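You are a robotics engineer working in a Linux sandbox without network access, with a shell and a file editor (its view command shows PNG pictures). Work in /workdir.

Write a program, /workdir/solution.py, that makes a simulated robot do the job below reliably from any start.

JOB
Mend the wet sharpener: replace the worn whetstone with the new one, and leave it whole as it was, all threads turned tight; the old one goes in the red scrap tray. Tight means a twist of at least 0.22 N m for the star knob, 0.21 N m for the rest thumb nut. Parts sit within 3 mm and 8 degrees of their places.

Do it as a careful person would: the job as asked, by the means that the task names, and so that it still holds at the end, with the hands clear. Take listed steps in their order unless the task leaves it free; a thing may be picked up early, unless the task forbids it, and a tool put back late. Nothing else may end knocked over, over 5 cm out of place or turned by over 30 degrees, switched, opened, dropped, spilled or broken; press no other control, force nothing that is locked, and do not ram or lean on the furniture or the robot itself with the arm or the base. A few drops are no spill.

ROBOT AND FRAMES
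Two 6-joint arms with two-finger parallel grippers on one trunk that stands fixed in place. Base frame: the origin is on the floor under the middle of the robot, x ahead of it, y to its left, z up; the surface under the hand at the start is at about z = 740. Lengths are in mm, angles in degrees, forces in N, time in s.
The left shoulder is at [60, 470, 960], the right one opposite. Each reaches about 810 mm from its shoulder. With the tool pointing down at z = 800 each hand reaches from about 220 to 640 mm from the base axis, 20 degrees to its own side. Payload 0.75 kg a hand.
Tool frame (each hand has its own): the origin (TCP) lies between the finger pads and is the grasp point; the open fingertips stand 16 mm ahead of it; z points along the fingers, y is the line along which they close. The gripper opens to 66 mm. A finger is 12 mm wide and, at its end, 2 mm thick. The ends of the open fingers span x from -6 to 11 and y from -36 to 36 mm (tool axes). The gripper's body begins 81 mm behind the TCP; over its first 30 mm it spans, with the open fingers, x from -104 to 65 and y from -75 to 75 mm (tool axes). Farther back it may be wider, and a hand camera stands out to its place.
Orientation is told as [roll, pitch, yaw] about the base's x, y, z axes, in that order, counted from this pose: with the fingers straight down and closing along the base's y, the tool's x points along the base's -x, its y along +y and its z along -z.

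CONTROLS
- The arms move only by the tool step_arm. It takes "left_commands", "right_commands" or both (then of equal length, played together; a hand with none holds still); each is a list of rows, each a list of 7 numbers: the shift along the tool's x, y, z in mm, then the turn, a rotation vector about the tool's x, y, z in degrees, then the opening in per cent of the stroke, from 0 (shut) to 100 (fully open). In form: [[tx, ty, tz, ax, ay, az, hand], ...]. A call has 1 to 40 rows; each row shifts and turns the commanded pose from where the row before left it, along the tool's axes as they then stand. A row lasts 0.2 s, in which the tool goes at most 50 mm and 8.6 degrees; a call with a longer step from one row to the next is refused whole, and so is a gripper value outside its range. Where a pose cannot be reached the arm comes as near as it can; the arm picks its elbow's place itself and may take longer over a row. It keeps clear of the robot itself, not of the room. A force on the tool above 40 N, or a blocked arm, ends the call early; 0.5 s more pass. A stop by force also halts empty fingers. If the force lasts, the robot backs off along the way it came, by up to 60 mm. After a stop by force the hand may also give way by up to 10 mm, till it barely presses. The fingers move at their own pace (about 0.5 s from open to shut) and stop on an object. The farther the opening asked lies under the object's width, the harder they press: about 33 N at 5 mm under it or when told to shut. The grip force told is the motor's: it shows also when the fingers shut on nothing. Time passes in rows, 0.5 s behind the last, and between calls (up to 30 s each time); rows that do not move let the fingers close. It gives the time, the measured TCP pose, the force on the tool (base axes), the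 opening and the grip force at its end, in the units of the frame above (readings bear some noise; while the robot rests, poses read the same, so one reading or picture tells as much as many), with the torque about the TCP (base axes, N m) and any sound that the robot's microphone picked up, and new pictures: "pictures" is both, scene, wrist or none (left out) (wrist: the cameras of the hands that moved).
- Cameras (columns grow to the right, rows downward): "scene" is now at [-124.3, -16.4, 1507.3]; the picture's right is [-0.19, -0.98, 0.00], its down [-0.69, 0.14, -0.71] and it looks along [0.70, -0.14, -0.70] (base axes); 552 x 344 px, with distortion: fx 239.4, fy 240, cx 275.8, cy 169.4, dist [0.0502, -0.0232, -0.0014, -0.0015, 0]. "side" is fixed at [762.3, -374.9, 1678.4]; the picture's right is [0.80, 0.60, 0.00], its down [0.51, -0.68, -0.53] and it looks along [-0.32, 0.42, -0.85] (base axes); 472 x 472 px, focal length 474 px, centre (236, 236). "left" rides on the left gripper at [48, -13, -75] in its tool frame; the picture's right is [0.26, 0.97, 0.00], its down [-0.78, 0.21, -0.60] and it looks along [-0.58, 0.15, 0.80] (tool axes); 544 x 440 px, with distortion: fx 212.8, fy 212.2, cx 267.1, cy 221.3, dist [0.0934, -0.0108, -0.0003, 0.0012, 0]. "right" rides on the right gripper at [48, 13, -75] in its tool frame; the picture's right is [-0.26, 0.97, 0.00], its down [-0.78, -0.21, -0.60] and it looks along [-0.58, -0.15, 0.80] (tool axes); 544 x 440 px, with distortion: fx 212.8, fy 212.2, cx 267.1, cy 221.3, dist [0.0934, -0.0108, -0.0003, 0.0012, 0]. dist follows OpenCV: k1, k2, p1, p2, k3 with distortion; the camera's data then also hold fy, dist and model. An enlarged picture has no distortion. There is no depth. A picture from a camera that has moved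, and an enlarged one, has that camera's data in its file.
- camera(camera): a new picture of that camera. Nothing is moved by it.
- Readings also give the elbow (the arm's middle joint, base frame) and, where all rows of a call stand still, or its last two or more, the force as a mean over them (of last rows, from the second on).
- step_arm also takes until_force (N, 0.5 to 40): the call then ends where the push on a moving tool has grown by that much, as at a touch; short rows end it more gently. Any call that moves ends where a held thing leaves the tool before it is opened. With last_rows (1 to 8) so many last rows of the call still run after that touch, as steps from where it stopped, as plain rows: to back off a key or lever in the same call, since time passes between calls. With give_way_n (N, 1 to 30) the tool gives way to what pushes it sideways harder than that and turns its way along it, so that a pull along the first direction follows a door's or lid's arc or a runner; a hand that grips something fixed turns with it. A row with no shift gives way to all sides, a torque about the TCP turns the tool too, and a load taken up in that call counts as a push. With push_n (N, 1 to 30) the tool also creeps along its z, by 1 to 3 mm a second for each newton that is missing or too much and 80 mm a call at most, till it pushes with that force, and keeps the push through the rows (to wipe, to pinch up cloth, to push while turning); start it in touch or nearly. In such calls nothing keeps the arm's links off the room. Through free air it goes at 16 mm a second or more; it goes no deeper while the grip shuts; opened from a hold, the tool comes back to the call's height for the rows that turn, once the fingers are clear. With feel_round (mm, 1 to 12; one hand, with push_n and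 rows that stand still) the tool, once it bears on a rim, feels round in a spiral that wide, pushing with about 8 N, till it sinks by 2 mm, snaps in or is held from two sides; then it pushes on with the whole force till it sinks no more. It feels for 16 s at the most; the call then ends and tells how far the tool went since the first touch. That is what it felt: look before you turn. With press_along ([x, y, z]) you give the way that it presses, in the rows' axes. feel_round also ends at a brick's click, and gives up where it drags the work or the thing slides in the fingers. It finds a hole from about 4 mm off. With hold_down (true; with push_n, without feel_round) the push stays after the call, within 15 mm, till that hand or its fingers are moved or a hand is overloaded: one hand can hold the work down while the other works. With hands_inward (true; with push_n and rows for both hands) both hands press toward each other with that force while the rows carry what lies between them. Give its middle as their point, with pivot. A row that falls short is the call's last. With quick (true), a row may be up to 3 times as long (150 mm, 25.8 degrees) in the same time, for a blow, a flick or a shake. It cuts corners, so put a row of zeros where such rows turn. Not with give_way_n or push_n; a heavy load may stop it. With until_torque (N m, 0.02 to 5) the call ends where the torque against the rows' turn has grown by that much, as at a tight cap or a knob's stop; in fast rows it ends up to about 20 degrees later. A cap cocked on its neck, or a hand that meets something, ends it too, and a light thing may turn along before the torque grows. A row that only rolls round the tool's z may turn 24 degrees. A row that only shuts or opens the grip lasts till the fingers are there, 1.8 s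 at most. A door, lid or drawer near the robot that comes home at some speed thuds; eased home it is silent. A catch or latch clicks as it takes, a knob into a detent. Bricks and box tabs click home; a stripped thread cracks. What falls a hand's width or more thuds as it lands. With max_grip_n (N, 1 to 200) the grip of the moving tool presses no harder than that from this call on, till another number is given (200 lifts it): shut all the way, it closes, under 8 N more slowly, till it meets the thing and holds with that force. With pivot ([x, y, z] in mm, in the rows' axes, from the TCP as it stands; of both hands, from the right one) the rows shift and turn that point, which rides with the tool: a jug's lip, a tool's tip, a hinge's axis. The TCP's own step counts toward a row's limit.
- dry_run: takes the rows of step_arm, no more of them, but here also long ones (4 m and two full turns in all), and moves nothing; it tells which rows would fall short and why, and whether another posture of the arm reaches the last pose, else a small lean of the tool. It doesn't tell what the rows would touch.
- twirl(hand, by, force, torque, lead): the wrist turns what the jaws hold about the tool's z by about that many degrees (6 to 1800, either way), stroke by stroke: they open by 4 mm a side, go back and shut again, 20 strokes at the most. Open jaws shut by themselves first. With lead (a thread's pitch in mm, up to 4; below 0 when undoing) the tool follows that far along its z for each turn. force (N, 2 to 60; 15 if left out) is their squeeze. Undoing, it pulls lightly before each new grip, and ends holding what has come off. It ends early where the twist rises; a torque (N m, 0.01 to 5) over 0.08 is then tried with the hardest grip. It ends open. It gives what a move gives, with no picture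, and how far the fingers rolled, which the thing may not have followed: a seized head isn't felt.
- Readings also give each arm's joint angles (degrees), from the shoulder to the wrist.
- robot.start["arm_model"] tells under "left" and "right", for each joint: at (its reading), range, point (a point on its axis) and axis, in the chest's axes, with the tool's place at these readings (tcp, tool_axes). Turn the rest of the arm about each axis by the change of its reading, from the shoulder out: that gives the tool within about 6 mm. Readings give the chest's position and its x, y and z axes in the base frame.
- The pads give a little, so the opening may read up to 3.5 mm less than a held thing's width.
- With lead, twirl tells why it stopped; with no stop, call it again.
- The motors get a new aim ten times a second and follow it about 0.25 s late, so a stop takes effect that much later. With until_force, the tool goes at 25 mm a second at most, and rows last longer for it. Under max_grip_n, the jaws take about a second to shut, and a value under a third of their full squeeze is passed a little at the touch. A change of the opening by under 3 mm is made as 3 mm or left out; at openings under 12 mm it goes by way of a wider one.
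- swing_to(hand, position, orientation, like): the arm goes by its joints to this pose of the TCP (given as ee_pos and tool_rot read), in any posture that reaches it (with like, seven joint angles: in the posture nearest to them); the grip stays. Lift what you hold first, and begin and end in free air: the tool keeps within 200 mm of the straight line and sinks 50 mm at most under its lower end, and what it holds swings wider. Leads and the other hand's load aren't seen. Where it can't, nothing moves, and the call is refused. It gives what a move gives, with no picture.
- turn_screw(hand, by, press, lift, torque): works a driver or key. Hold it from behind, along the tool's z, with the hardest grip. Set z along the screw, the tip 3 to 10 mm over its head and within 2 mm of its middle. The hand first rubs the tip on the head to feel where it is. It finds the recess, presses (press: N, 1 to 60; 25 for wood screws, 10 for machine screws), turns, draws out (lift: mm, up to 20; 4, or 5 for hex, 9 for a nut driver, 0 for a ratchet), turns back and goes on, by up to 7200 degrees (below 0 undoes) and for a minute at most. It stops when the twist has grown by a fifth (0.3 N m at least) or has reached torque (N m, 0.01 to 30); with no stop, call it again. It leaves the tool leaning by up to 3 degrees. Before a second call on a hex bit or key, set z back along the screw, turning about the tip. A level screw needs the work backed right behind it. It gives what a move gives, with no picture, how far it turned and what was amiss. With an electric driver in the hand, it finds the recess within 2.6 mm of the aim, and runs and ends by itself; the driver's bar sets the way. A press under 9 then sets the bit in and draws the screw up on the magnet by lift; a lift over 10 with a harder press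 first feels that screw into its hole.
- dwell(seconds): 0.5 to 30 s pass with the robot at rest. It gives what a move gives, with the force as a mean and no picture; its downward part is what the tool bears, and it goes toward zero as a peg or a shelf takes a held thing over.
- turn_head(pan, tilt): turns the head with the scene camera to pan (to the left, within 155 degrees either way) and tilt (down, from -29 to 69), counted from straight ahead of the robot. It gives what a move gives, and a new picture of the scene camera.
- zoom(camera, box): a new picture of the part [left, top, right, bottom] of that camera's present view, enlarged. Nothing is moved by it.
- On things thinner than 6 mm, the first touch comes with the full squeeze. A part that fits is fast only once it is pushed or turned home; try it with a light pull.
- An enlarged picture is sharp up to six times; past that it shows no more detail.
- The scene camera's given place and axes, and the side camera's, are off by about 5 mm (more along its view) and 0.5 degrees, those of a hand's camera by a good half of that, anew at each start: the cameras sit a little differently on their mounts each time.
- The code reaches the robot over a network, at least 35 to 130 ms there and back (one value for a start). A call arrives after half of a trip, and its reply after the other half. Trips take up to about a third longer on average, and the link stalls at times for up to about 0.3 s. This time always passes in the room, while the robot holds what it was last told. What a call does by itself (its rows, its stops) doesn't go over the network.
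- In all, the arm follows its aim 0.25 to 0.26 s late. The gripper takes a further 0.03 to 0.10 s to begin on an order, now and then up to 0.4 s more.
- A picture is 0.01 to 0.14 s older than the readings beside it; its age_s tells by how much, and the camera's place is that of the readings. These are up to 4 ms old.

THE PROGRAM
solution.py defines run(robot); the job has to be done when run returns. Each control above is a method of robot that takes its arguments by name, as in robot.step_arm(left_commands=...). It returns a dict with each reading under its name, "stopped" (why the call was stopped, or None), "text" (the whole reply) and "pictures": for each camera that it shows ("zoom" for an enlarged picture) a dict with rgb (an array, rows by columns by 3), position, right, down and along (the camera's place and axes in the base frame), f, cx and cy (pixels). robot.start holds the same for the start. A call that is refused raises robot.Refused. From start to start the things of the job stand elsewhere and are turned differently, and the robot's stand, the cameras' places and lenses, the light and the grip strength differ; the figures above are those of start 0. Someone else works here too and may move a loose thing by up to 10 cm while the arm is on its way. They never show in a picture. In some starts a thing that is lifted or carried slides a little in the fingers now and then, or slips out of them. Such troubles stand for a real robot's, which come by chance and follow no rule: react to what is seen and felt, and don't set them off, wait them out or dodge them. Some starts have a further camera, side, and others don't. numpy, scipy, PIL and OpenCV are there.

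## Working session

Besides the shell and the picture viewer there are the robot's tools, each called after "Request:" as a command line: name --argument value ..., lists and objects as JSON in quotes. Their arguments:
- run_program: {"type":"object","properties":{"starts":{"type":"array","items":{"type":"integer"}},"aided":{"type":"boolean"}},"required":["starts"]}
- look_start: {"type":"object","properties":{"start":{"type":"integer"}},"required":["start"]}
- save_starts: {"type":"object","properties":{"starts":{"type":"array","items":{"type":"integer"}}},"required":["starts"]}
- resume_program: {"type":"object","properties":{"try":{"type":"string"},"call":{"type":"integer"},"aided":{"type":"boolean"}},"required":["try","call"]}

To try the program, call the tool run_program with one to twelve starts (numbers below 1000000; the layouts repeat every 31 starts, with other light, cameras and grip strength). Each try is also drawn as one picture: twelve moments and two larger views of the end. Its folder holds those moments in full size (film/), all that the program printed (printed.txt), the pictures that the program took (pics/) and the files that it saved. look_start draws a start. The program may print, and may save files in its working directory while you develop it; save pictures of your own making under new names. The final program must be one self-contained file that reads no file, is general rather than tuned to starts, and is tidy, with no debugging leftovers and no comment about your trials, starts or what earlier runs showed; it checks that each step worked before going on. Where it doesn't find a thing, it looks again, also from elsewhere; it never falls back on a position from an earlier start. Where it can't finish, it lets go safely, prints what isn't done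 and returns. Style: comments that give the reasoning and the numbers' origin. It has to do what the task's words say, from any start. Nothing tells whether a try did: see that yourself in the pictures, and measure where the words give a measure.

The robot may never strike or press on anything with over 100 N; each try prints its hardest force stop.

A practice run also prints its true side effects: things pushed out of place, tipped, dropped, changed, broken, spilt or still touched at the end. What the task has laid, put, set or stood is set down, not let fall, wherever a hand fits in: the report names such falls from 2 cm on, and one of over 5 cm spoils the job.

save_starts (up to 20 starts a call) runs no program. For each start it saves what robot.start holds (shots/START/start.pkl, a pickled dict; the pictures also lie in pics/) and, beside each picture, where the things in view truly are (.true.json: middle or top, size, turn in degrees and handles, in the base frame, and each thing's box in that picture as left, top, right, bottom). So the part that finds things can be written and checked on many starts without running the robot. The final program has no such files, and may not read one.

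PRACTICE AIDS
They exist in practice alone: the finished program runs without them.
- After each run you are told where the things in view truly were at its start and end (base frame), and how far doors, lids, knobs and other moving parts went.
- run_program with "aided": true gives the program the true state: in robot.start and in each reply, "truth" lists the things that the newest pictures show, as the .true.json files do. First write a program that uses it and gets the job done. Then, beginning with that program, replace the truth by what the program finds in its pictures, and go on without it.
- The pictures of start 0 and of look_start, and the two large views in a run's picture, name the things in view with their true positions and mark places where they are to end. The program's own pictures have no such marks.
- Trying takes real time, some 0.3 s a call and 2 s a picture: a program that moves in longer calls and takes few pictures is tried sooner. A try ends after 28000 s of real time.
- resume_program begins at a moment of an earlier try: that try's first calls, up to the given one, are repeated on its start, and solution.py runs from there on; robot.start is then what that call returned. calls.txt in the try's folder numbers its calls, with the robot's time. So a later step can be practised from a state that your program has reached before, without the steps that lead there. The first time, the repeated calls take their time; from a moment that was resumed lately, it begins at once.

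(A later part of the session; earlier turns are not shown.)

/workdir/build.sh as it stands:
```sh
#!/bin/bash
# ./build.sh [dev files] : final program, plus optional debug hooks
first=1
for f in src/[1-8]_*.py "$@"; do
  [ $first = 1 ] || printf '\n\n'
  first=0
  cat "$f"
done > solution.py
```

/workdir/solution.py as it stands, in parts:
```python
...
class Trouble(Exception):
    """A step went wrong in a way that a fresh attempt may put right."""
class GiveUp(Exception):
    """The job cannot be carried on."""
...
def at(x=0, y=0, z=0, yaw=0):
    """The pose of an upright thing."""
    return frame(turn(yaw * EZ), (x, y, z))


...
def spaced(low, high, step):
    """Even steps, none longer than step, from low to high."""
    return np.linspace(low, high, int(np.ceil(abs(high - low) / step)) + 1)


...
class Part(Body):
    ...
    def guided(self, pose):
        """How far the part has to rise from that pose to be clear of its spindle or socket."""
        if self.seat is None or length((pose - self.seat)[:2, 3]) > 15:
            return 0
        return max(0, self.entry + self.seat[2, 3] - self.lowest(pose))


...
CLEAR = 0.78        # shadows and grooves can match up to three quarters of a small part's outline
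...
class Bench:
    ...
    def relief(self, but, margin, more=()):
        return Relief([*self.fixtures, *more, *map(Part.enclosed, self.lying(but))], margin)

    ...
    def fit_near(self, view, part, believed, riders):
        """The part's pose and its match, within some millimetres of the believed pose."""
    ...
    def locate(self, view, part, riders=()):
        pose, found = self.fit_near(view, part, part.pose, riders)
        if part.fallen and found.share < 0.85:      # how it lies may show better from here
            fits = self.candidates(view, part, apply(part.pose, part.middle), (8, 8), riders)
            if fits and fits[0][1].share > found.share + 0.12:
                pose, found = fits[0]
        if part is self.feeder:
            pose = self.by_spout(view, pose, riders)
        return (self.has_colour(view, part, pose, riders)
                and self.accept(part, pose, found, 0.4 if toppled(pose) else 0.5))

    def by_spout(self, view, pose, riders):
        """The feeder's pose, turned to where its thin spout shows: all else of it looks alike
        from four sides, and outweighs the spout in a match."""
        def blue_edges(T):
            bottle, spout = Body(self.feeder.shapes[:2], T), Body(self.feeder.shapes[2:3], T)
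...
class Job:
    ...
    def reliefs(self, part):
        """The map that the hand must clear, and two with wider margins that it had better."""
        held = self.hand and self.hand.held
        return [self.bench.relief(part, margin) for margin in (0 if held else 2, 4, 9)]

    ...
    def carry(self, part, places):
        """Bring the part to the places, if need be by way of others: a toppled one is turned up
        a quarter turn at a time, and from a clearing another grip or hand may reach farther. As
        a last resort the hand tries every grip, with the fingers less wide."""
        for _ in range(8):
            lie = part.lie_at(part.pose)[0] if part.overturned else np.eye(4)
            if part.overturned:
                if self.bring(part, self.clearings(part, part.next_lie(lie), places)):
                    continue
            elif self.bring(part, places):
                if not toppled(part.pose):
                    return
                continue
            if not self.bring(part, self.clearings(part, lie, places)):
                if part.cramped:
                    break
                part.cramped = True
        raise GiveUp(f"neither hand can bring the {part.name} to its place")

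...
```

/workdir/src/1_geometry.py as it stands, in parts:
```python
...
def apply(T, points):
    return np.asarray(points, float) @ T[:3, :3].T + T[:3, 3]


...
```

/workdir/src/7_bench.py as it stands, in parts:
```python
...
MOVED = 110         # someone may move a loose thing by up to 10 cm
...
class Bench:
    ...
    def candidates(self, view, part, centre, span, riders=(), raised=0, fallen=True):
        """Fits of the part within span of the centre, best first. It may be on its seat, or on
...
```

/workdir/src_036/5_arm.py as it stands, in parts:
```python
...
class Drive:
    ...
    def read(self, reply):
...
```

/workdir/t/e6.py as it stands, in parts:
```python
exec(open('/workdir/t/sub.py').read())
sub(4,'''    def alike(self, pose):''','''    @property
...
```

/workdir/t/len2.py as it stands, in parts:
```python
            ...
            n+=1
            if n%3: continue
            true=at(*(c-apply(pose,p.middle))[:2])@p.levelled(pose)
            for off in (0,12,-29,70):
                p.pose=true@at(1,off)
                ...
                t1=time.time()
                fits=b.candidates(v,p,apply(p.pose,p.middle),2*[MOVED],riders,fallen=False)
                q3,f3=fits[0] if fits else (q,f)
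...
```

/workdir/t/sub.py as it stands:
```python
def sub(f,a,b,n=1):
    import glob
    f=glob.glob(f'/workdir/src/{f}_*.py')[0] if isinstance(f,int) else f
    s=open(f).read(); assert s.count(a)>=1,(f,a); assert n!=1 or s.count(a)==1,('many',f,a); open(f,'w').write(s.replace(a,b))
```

```bash
cd /workdir && python - <<'EOF'
s=open('t/len2.py').read()
s=s.replace("fits=b.candidates(v,p,apply(p.pose,p.middle),2*[MOVED],riders,fallen=False)","fits=[]")
s=s.replace("if n%3: continue","if n%2: continue").replace("for off in (0,12,-29,70)","for off in (0,(12,-12,29,-29,60,-60,95,-95)[n//2%8],(45,-45,20,-20,80,-80)[n//2%6])")
open('t/len2.py','w').write(s)
EOF
export OMP_NUM_THREADS=1; (timeout 240 python t/len2.py "036_start1[23]*" a > /tmp/la.txt 2>&1 &  timeout 240 python t/len2.py "037_start1[45]*" b > /tmp/lb.txt 2>&1; wait); cat /tmp/la.txt /tmp/lb.txt
```

```text
036_start120 675 0 [0.97, 0.07, 0.93, 0.08, 0.93, 0.08, 0.97, 0.07, 7.01, 0.0, 57.09]
036_start120 675 -12 [0.92, 3.47, 0.97, 0.74, 0.97, 0.74, 0.92, 3.47, 6.44, 0.0, 57.09]
036_start120 675 -45 [0.74, 44.6, 0.97, 0.08, 0.97, 0.08, 0.74, 44.6, 5.76, 0.0, 57.09]
036_start120 699 0 [0.95, 0.78, 0.95, 0.78, 0.95, 0.78, 0.95, 0.78, 5.07, 0.0, 70.69]
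036_start120 699 29 [0.7, 27.89, 0.95, 0.78, 0.95, 0.78, 0.7, 27.89, 5.02, 0.0, 70.69]
036_start120 699 20 [0.71, 19.54, 0.95, 0.78, 0.95, 0.78, 0.71, 19.54, 4.87, 0.0, 70.69]
036_start120 705 0 [0.96, 0.74, 0.96, 0.74, 0.96, 0.74, 0.96, 0.74, 4.57, 0.0, 29.9]
036_start120 705 -29 [0.83, 26.1, 0.96, 0.54, 0.96, 0.54, 0.83, 26.1, 4.37, 0.0, 29.9]
036_start120 705 -20 [0.84, 18.7, 0.97, 0.74, 0.97, 0.74, 0.84, 18.7, 4.33, 0.0, 29.9]
036_start122 674 0 [0.98, 0.87, 0.98, 0.87, 0.98, 0.87, 0.98, 0.87, 4.04, 0.0, 57.76]
036_start122 674 60 [0.8, 57.75, 0.98, 0.88, 0.98, 0.88, 0.8, 57.75, 3.19, 0.0, 57.76]
036_start122 674 80 [0.76, 77.12, 0.98, 0.86, 0.98, 0.86, 0.76, 77.12, 2.89, 0.0, 57.76]
036_start123 310 0 [0.92, 1.21, 0.94, 3.29, 0.94, 3.29, 0.92, 1.21, 4.38, 0.0, 61.1]
036_start123 310 -60 [0.76, 58.16, 0.94, 2.93, 0.94, 2.93, 0.76, 58.16, 3.84, 0.0, 61.1]
036_start123 310 -80 [0.72, 78.93, 0.94, 3.06, 0.94, 3.06, 0.72, 78.93, 3.18, 0.0, 61.1]
036_start123 731 0 [0.93, 0.89, 0.93, 0.89, 0.93, 0.89, 0.93, 0.89, 4.51, 0.0, 29.91]
036_start123 731 95 [0.42, 93.72, 0.94, 0.72, 0.93, 0.9, 0.42, 93.72, 5.01, 0.0, 29.91]
036_start123 731 45 [0.65, 38.57, 0.93, 0.89, 0.93, 0.89, 0.65, 38.57, 4.24, 0.0, 29.91]
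036_start125 511 0 [0.87, 0.47, 0.87, 0.47, 0.87, 0.47, 0.87, 0.47, 4.74, 0.0, 56.8]
036_start125 511 -95 [0.71, 92.29, 0.88, 0.48, 0.88, 0.48, 0.71, 92.29, 3.27, 0.0, 56.8]
036_start125 511 -45 [0.76, 45.7, 0.88, 0.53, 0.87, 0.49, 0.76, 45.7, 4.51, 0.0, 56.8]
036_start126 647 0 [0.95, 0.15, 0.95, 0.15, 0.95, 0.15, 0.95, 0.15, 4.43, 0.0, 57.23]
036_start126 647 12 [0.9, 2.75, 0.95, 0.49, 0.95, 0.49, 0.9, 2.75, 4.87, 0.0, 57.23]
036_start126 647 20 [0.81, 18.54, 0.95, 0.15, 0.95, 0.15, 0.81, 18.54, 4.65, 0.0, 57.23]
036_start127 280 0 [1.0, 0.88, 1.0, 0.88, 1.0, 0.88, 1.0, 0.88, 3.77, 0.0, 55.8]
036_start127 280 -12 [0.93, 4.62, 1.0, 0.87, 1.0, 0.87, 0.93, 4.62, 3.78, 0.0, 55.8]
036_start127 280 -20 [0.79, 17.53, 1.0, 0.88, 1.0, 0.88, 0.79, 17.53, 3.99, 0.0, 55.8]
036_start132 295 0 [0.96, 0.52, 0.96, 0.53, 0.96, 0.53, 0.96, 0.52, 4.24, 0.0, 57.75]
036_start132 295 29 [0.7, 24.71, 0.96, 0.55, 0.96, 0.55, 0.7, 24.71, 4.24, 0.0, 57.75]
036_start132 295 80 [0.5, 78.1, 0.96, 0.53, 0.96, 0.53, 0.5, 78.1, 4.6, 0.0, 57.75]
036_start132 679 0 [0.94, 0.52, 0.94, 0.52, 0.94, 0.52, 0.94, 0.52, 4.84, 0.0, 30.51]
036_start132 679 -29 [0.78, 29.21, 0.94, 0.52, 0.94, 0.52, 0.78, 29.21, 4.8, 0.0, 30.51]
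036_start132 679 -80 [0.7, 75.93, 0.94, 0.54, 0.94, 0.54, 0.7, 75.93, 4.08, 0.0, 30.51]
036_start136 272 0 [0.98, 2.83, 0.98, 2.83, 0.98, 2.83, 0.98, 2.83, 3.67, 0.0, 55.67]
036_start136 272 60 [0.64, 59.62, 0.98, 2.83, 0.98, 2.83, 0.64, 59.62, 4.18, 0.0, 55.67]
036_start136 272 45 [0.68, 39.24, 0.98, 2.83, 0.98, 2.83, 0.68, 39.24, 3.95, 0.0, 55.67]
036_start136 834 0 [0.96, 0.98, 0.95, 0.98, 0.95, 0.98, 0.96, 0.98, 3.97, 0.0, 29.1]
036_start136 834 -60 [0.78, 55.86, 0.96, 1.08, 0.96, 1.08, 0.78, 55.86, 3.43, 0.0, 29.1]
036_start136 834 -45 [0.79, 44.99, 0.96, 0.98, 0.96, 0.98, 0.79, 44.99, 3.6, 0.0, 29.1]
0
[[ 0.97  0.07  0.93  0.08  0.93  0.08  0.97  0.07  7.01  0.   57.09]
 [ 0.95  0.78  0.95  0.78  0.95  0.78  0.95  0.78  5.07  0.   70.69]
 [ 0.96  0.74  0.96  0.74  0.96  0.74  0.96  0.74  4.57  0.   29.9 ]
 [ 0.98  0.87  0.98  0.87  0.98  0.87  0.98  0.87  4.04  0.   57.76]
 [ 0.92  1.21  0.94  3.29  0.94  3.29  0.92  1.21  4.38  0.   61.1 ]
 [ 0.93  0.89  0.93  0.89  0.93  0.89  0.93  0.89  4.51  0.   29.91]
 [ 0.87  0.47  0.87  0.47  0.87  0.47  0.87  0.47  4.74  0.   56.8 ]
 [ 0.95  0.15  0.95  0.15  0.95  0.15  0.95  0.15  4.43  0.   57.23]
 [ 1.    0.88  1.    0.88  1.    0.88  1.    0.88  3.77  0.   55.8 ]
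 [ 0.96  0.52  0.96  0.53  0.96  0.53  0.96  0.52  4.24  0.   57.75]
 [ 0.94  0.52  0.94  0.52  0.94  0.52  0.94  0.52  4.84  0.   30.51]
 [ 0.98  2.83  0.98  2.83  0.98  2.83  0.98  2.83  3.67  0.   55.67]
 [ 0.96  0.98  0.95  0.98  0.95  0.98  0.96  0.98  3.97  0.   29.1 ]]
-12
[[ 0.92  3.47  0.97  0.74  0.97  0.74  0.92  3.47  6.44  0.   57.09]
 [ 0.93  4.62  1.    0.87  1.    0.87  0.93  4.62  3.78  0.   55.8 ]]
-45
[[ 0.74 44.6   0.97  0.08  0.97  0.08  0.74 44.6   5.76  0.   57.09]
 [ 0.76 45.7   0.88  0.53  0.87  0.49  0.76 45.7   4.51  0.   56.8 ]
 [ 0.79 44.99  0.96  0.98  0.96  0.98  0.79 44.99  3.6   0.   29.1 ]]
29
[[ 0.7  27.89  0.95  0.78  0.95  0.78  0.7  27.89  5.02  0.   70.69]
 [ 0.7  24.71  0.96  0.55  0.96  0.55  0.7  24.71  4.24  0.   57.75]]
20
[[ 0.71 19.54  0.95  0.78  0.95  0.78  0.71 19.54  4.87  0.   70.69]
 [ 0.81 18.54  0.95  0.15  0.95  0.15  0.81 18.54  4.65  0.   57.23]]
-29
[[ 0.83 26.1   0.96  0.54  0.96  0.54  0.83 26.1   4.37  0.   29.9 ]
 [ 0.78 29.21  0.94  0.52  0.94  0.52  0.78 29.21  4.8   0.   30.51]]
-20
[[ 0.84 18.7   0.97  0.74  0.97  0.74  0.84 18.7   4.33  0.   29.9 ]
 [ 0.79 17.53  1.    0.88  1.    0.88  0.79 17.53  3.99  0.   55.8 ]]
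60
[[ 0.8  57.75  0.98  0.88  0.98  0.88  0.8  57.75  3.19  0.   57.76]
 [ 0.64 59.62  0.98  2.83  0.98  2.83  0.64 59.62  4.18  0.   55.67]]
80
[[ 0.76 77.12  0.98  0.86  0.98  0.86  0.76 77.12  2.89  0.   57.76]
 [ 0.5  78.1   0.96  0.53  0.96  0.53  0.5  78.1   4.6   0.   57.75]]
-60
[[ 0.76 58.16  0.94  2.93  0.94  2.93  0.76 58.16  3.84  0.   61.1 ]
 [ 0.78 55.86  0.96  1.08  0.96  1.08  0.78 55.86  3.43  0.   29.1 ]]
-80
[[ 0.72 78.93  0.94  3.06  0.94  3.06  0.72 78.93  3.18  0.   61.1 ]
 [ 0.7  75.93  0.94  0.54  0.94  0.54  0.7  75.93  4.08  0.   30.51]]
95
[[ 0.42 93.72  0.94  0.72  0.93  0.9   0.42 93.72  5.01  0.   29.91]]
45
[[ 0.65 38.57  0.93  0.89  0.93  0.89  0.65 38.57  4.24  0.   29.91]
 [ 0.68 39.24  0.98  2.83  0.98  2.83  0.68 39.24  3.95  0.   55.67]]
-95
[[ 0.71 92.29  0.88  0.48  0.88  0.48  0.71 92.29  3.27  0.   56.8 ]]
12
[[ 0.9   2.75  0.95  0.49  0.95  0.49  0.9   2.75  4.87  0.   57.23]]
037_start140 708 0 [0.93, 0.41, 0.93, 0.41, 0.93, 0.41, 0.93, 0.41, 5.78, 0.0, 29.18]
037_start140 708 -12 [0.87, 5.68, 0.92, 0.4, 0.92, 0.4, 0.87, 5.68, 5.09, 0.0, 29.18]
037_start140 708 -45 [0.62, 39.12, 0.93, 0.41, 0.93, 0.41, 0.62, 39.12, 5.2, 0.0, 29.18]
037_start141 295 0 [0.9, 0.53, 0.9, 0.53, 0.9, 0.53, 0.9, 0.53, 5.76, 0.0, 29.66]
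037_start141 295 29 [0.69, 23.72, 0.95, 0.37, 0.95, 0.37, 0.69, 23.72, 5.52, 0.0, 29.66]
037_start141 295 20 [0.72, 21.59, 0.9, 1.25, 0.9, 1.25, 0.72, 21.59, 5.26, 0.0, 29.66]
037_start141 685 0 [0.96, 0.48, 0.97, 0.47, 0.97, 0.47, 0.96, 0.48, 4.59, 0.0, 56.93]
037_start141 685 -29 [0.82, 27.62, 0.97, 0.54, 0.97, 0.54, 0.82, 27.62, 4.68, 0.0, 56.93]
037_start141 685 -20 [0.79, 18.04, 0.96, 0.54, 0.96, 0.54, 0.79, 18.04, 4.33, 0.0, 56.93]
037_start141 708 0 [0.98, 0.33, 0.98, 1.04, 0.98, 1.04, 0.98, 0.33, 3.68, 0.0, 56.6]
037_start141 708 60 [0.92, 57.83, 0.98, 0.83, 0.98, 0.83, 0.92, 57.83, 2.63, 0.0, 56.6]
037_start141 708 80 [0.81, 78.98, 0.98, 0.94, 0.98, 0.94, 0.81, 78.98, 2.02, 0.0, 56.6]
037_start142 788 0 [0.99, 0.91, 0.99, 0.91, 0.99, 0.91, 0.99, 0.91, 4.25, 0.0, 56.54]
037_start142 788 -60 [0.64, 57.3, 0.99, 1.39, 0.99, 1.39, 0.64, 57.3, 4.32, 0.0, 56.54]
037_start142 788 -80 [0.51, 77.35, 0.98, 1.39, 0.98, 1.39, 0.51, 77.35, 4.38, 0.0, 56.54]
037_start142 814 0 [0.94, 0.89, 0.95, 0.6, 0.95, 0.6, 0.94, 0.89, 4.86, 0.0, 56.02]
037_start142 814 95 [0.68, 89.61, 0.94, 0.88, 0.94, 0.88, 0.68, 89.61, 3.83, 0.0, 56.02]
037_start142 814 45 [0.75, 46.29, 0.95, 0.59, 0.95, 0.59, 0.75, 46.29, 4.37, 0.0, 56.02]
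037_start143 683 0 [0.92, 0.34, 0.92, 0.34, 0.92, 0.34, 0.92, 0.34, 4.45, 0.0, 57.06]
037_start143 683 -95 [0.73, 90.54, 0.92, 0.34, 0.92, 0.34, 0.73, 90.54, 3.36, 0.0, 57.06]
037_start143 683 -45 [0.78, 44.48, 0.92, 0.95, 0.92, 0.95, 0.78, 44.48, 4.1, 0.0, 57.06]
037_start144 310 0 [0.99, 0.73, 0.99, 0.73, 0.99, 0.73, 0.99, 0.73, 3.9, 0.0, 56.05]
037_start144 310 12 [0.95, 1.95, 0.99, 0.72, 0.99, 0.72, 0.95, 1.95, 3.88, 0.0, 56.05]
037_start144 310 20 [0.86, 16.67, 0.99, 0.7, 0.99, 0.7, 0.86, 16.67, 3.79, 0.0, 56.05]
037_start144 740 0 [0.97, 0.72, 0.98, 0.72, 0.98, 0.72, 0.97, 0.72, 3.71, 0.0, 28.52]
037_start144 740 -12 [0.93, 3.09, 0.97, 0.72, 0.97, 0.72, 0.93, 3.09, 4.04, 0.0, 28.52]
037_start144 740 -20 [0.84, 18.05, 0.97, 0.71, 0.97, 0.71, 0.84, 18.05, 4.13, 0.0, 28.52]
037_start144 765 0 [0.97, 0.2, 0.96, 0.2, 0.96, 0.2, 0.97, 0.2, 4.05, 0.0, 29.41]
037_start144 765 29 [0.81, 28.3, 0.96, 0.21, 0.96, 0.21, 0.81, 28.3, 3.78, 0.0, 29.41]
037_start144 765 80 [0.8, 76.47, 0.97, 0.21, 0.97, 0.21, 0.8, 76.47, 2.96, 0.0, 29.41]
037_start146 374 0 [0.93, 0.33, 0.93, 5.43, 0.93, 5.43, 0.93, 0.33, 4.28, 0.0, 53.86]
037_start146 374 -29 [0.67, 32.73, 0.98, 0.33, 0.98, 0.33, 0.67, 32.73, 4.48, 0.0, 53.86]
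037_start146 374 -80 [0.55, 77.11, 0.93, 0.75, 0.93, 0.75, 0.55, 77.11, 4.91, 0.0, 53.86]
037_start146 768 0 [0.97, 0.5, 0.97, 0.5, 0.97, 0.5, 0.97, 0.5, 4.13, 0.0, 28.27]
037_start146 768 60 [0.83, 56.13, 0.97, 0.5, 0.97, 0.5, 0.83, 56.13, 3.44, 0.0, 28.27]
037_start146 768 45 [0.81, 45.29, 0.98, 0.51, 0.98, 0.51, 0.81, 45.29, 3.38, 0.0, 28.27]
037_start148 284 0 [0.9, 0.61, 0.93, 2.53, 0.93, 2.53, 0.9, 0.61, 4.27, 0.0, 57.09]
037_start148 284 -60 [0.78, 59.68, 0.93, 2.54, 0.93, 2.54, 0.78, 59.68, 3.83, 0.0, 57.09]
037_start148 284 -45 [0.79, 44.7, 0.92, 0.61, 0.92, 0.61, 0.79, 44.7, 3.62, 0.0, 57.09]
037_start148 692 0 [0.94, 0.17, 0.94, 0.17, 0.94, 0.17, 0.94, 0.17, 4.37, 0.0, 29.73]
037_start148 692 95 [0.45, 92.81, 0.95, 0.2, 0.95, 0.2, 0.45, 92.81, 4.72, 0.0, 29.73]
037_start148 692 20 [0.82, 19.05, 0.94, 0.17, 0.94, 0.17, 0.82, 19.05, 4.3, 0.0, 29.73]
037_start149 702 0 [0.98, 0.68, 0.98, 0.69, 0.98, 0.69, 0.98, 0.68, 4.2, 0.0, 56.66]
037_start149 702 -95 [0.74, 94.47, 0.98, 0.72, 0.98, 0.72, 0.74, 94.47, 3.0, 0.0, 56.66]
037_start149 702 -20 [0.83, 18.66, 0.99, 0.66, 0.99, 0.66, 0.83, 18.66, 4.28, 0.0, 56.66]
037_start150 295 0 [0.96, 0.07, 0.93, 2.22, 0.93, 2.22, 0.96, 0.07, 4.78, 0.0, 55.54]
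037_start150 295 12 [0.92, 5.69, 0.95, 0.13, 0.95, 0.13, 0.92, 5.69, 4.77, 0.0, 55.54]
037_start150 295 80 [0.55, 78.88, 0.95, 2.47, 0.95, 2.47, 0.55, 78.88, 4.69, 0.0, 55.54]
037_start150 736 0 [0.93, 0.35, 0.93, 0.35, 0.93, 0.35, 0.93, 0.35, 4.41, 0.0, 30.2]
037_start150 736 -12 [0.91, 3.13, 0.93, 0.33, 0.93, 0.36, 0.91, 3.13, 4.44, 0.0, 30.2]
037_start150 736 -80 [0.68, 77.09, 0.94, 0.36, 0.94, 0.36, 0.68, 77.09, 3.5, 0.0, 30.2]
037_start151 866 0 [0.97, 0.5, 0.96, 3.28, 0.96, 3.28, 0.97, 0.5, 3.57, 0.0, 56.35]
```

```bash
cd /workdir && python - <<'EOF'
exec(open('t/sub.py').read())
sub(7,'''        if part is self.feeder:
            pose = self.by_spout(view, pose, riders)
        return (self.has_colour''','''        if part is self.feeder:
            pose = self.by_spout(view, pose, riders)
        if part is self.rest and 0.4 < found.share < 0.93 and not part.guided(pose):
            # Its long edges match anywhere along it, so a move that way costs only a few points.
            other, moved = max((self.fit_near(view, part, pose @ at(y=way), riders)
                                for way in spaced(-MOVED, MOVED, 10)), key=merit)
            if moved.share > max(CLEAR, found.share + 0.04):
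                pose, found = other, moved
        return (self.has_colour''')
sub(8,'''        held = self.hand and self.hand.held
        return [self.bench.relief(part, margin) for margin in (0 if held else 2, 4, 9)]''','''        tight = (self.hand and self.hand.held) or (part and part.cramped)
        return [self.bench.relief(part, margin) for margin in (0 if tight else 2, 4, 9)]''')
sub(8,'''raise GiveUp(f"neither hand can bring the {part.name} to its place")''','''raise Trouble("neither hand can bring it to its place")''')
EOF
./build.sh && python -c "import solution" && awk 'length>100' solution.py | head; python -m pyflakes solution.py 2>/dev/null; grep -n "cramped" solution.py
```

```text
716:    spare: its grips for when it has toppled, or lies where it is cramped
740:        self.fallen = self.cramped = False
744:        return self.width + self.room / (2 if self.cramped else 1)
1161:        cramped = max(0, 260 - length(self.wrist(tool)[:2])) / 15
1164:        return (tilt(tool) / 10 + 1.2 * averted + 3 * sum(near) + cramped + abs(q[5]) / 200
1336:        part.cramped = False
1747:        tight = (self.hand and self.hand.held) or (part and part.cramped)
1771:        usual = not (part.overturned or part.cramped)
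1945:                if part.cramped:
1947:                part.cramped = True
```

```bash
cd /workdir && python - <<'EOF'
exec(open('t/sub.py').read())
sub(8,'''the fingers less wide."""
        for _ in range(8):''','''the fingers less wide."""
        part.cramped = False
        for _ in range(8):''')
EOF
./build.sh && python -c "import solution" && rm -rf src_038 && cp -r src src_038 && cp solution.py sol_038.py && tail -20 solution.py
```

```text
        drive.relax()
        drive.set_jaws(part.opening)
        part.pose = at(*part.seat[:3, 3], heading(part.pose[:, 0]))
        if self.risen(part, axis) > 2.5 or max(twists) < 1.15 * part.tight:
            raise Trouble("it is not tight on its seat")


def run(robot):
    job = Job(robot)
    steps = list(job.steps())
    try:
        while steps:
            job.persist(*steps[0])
            steps.pop(0)
    except (GiveUp, robot.Refused) as reason:
        print(f"Giving up: {reason}. Not done: {'; '.join(step[0] for step in steps)}.")
    try:
        job.finish()
    except (GiveUp, Trouble, robot.Refused) as reason:
        print(f"The hand is not clear of the work: {reason}.")
```

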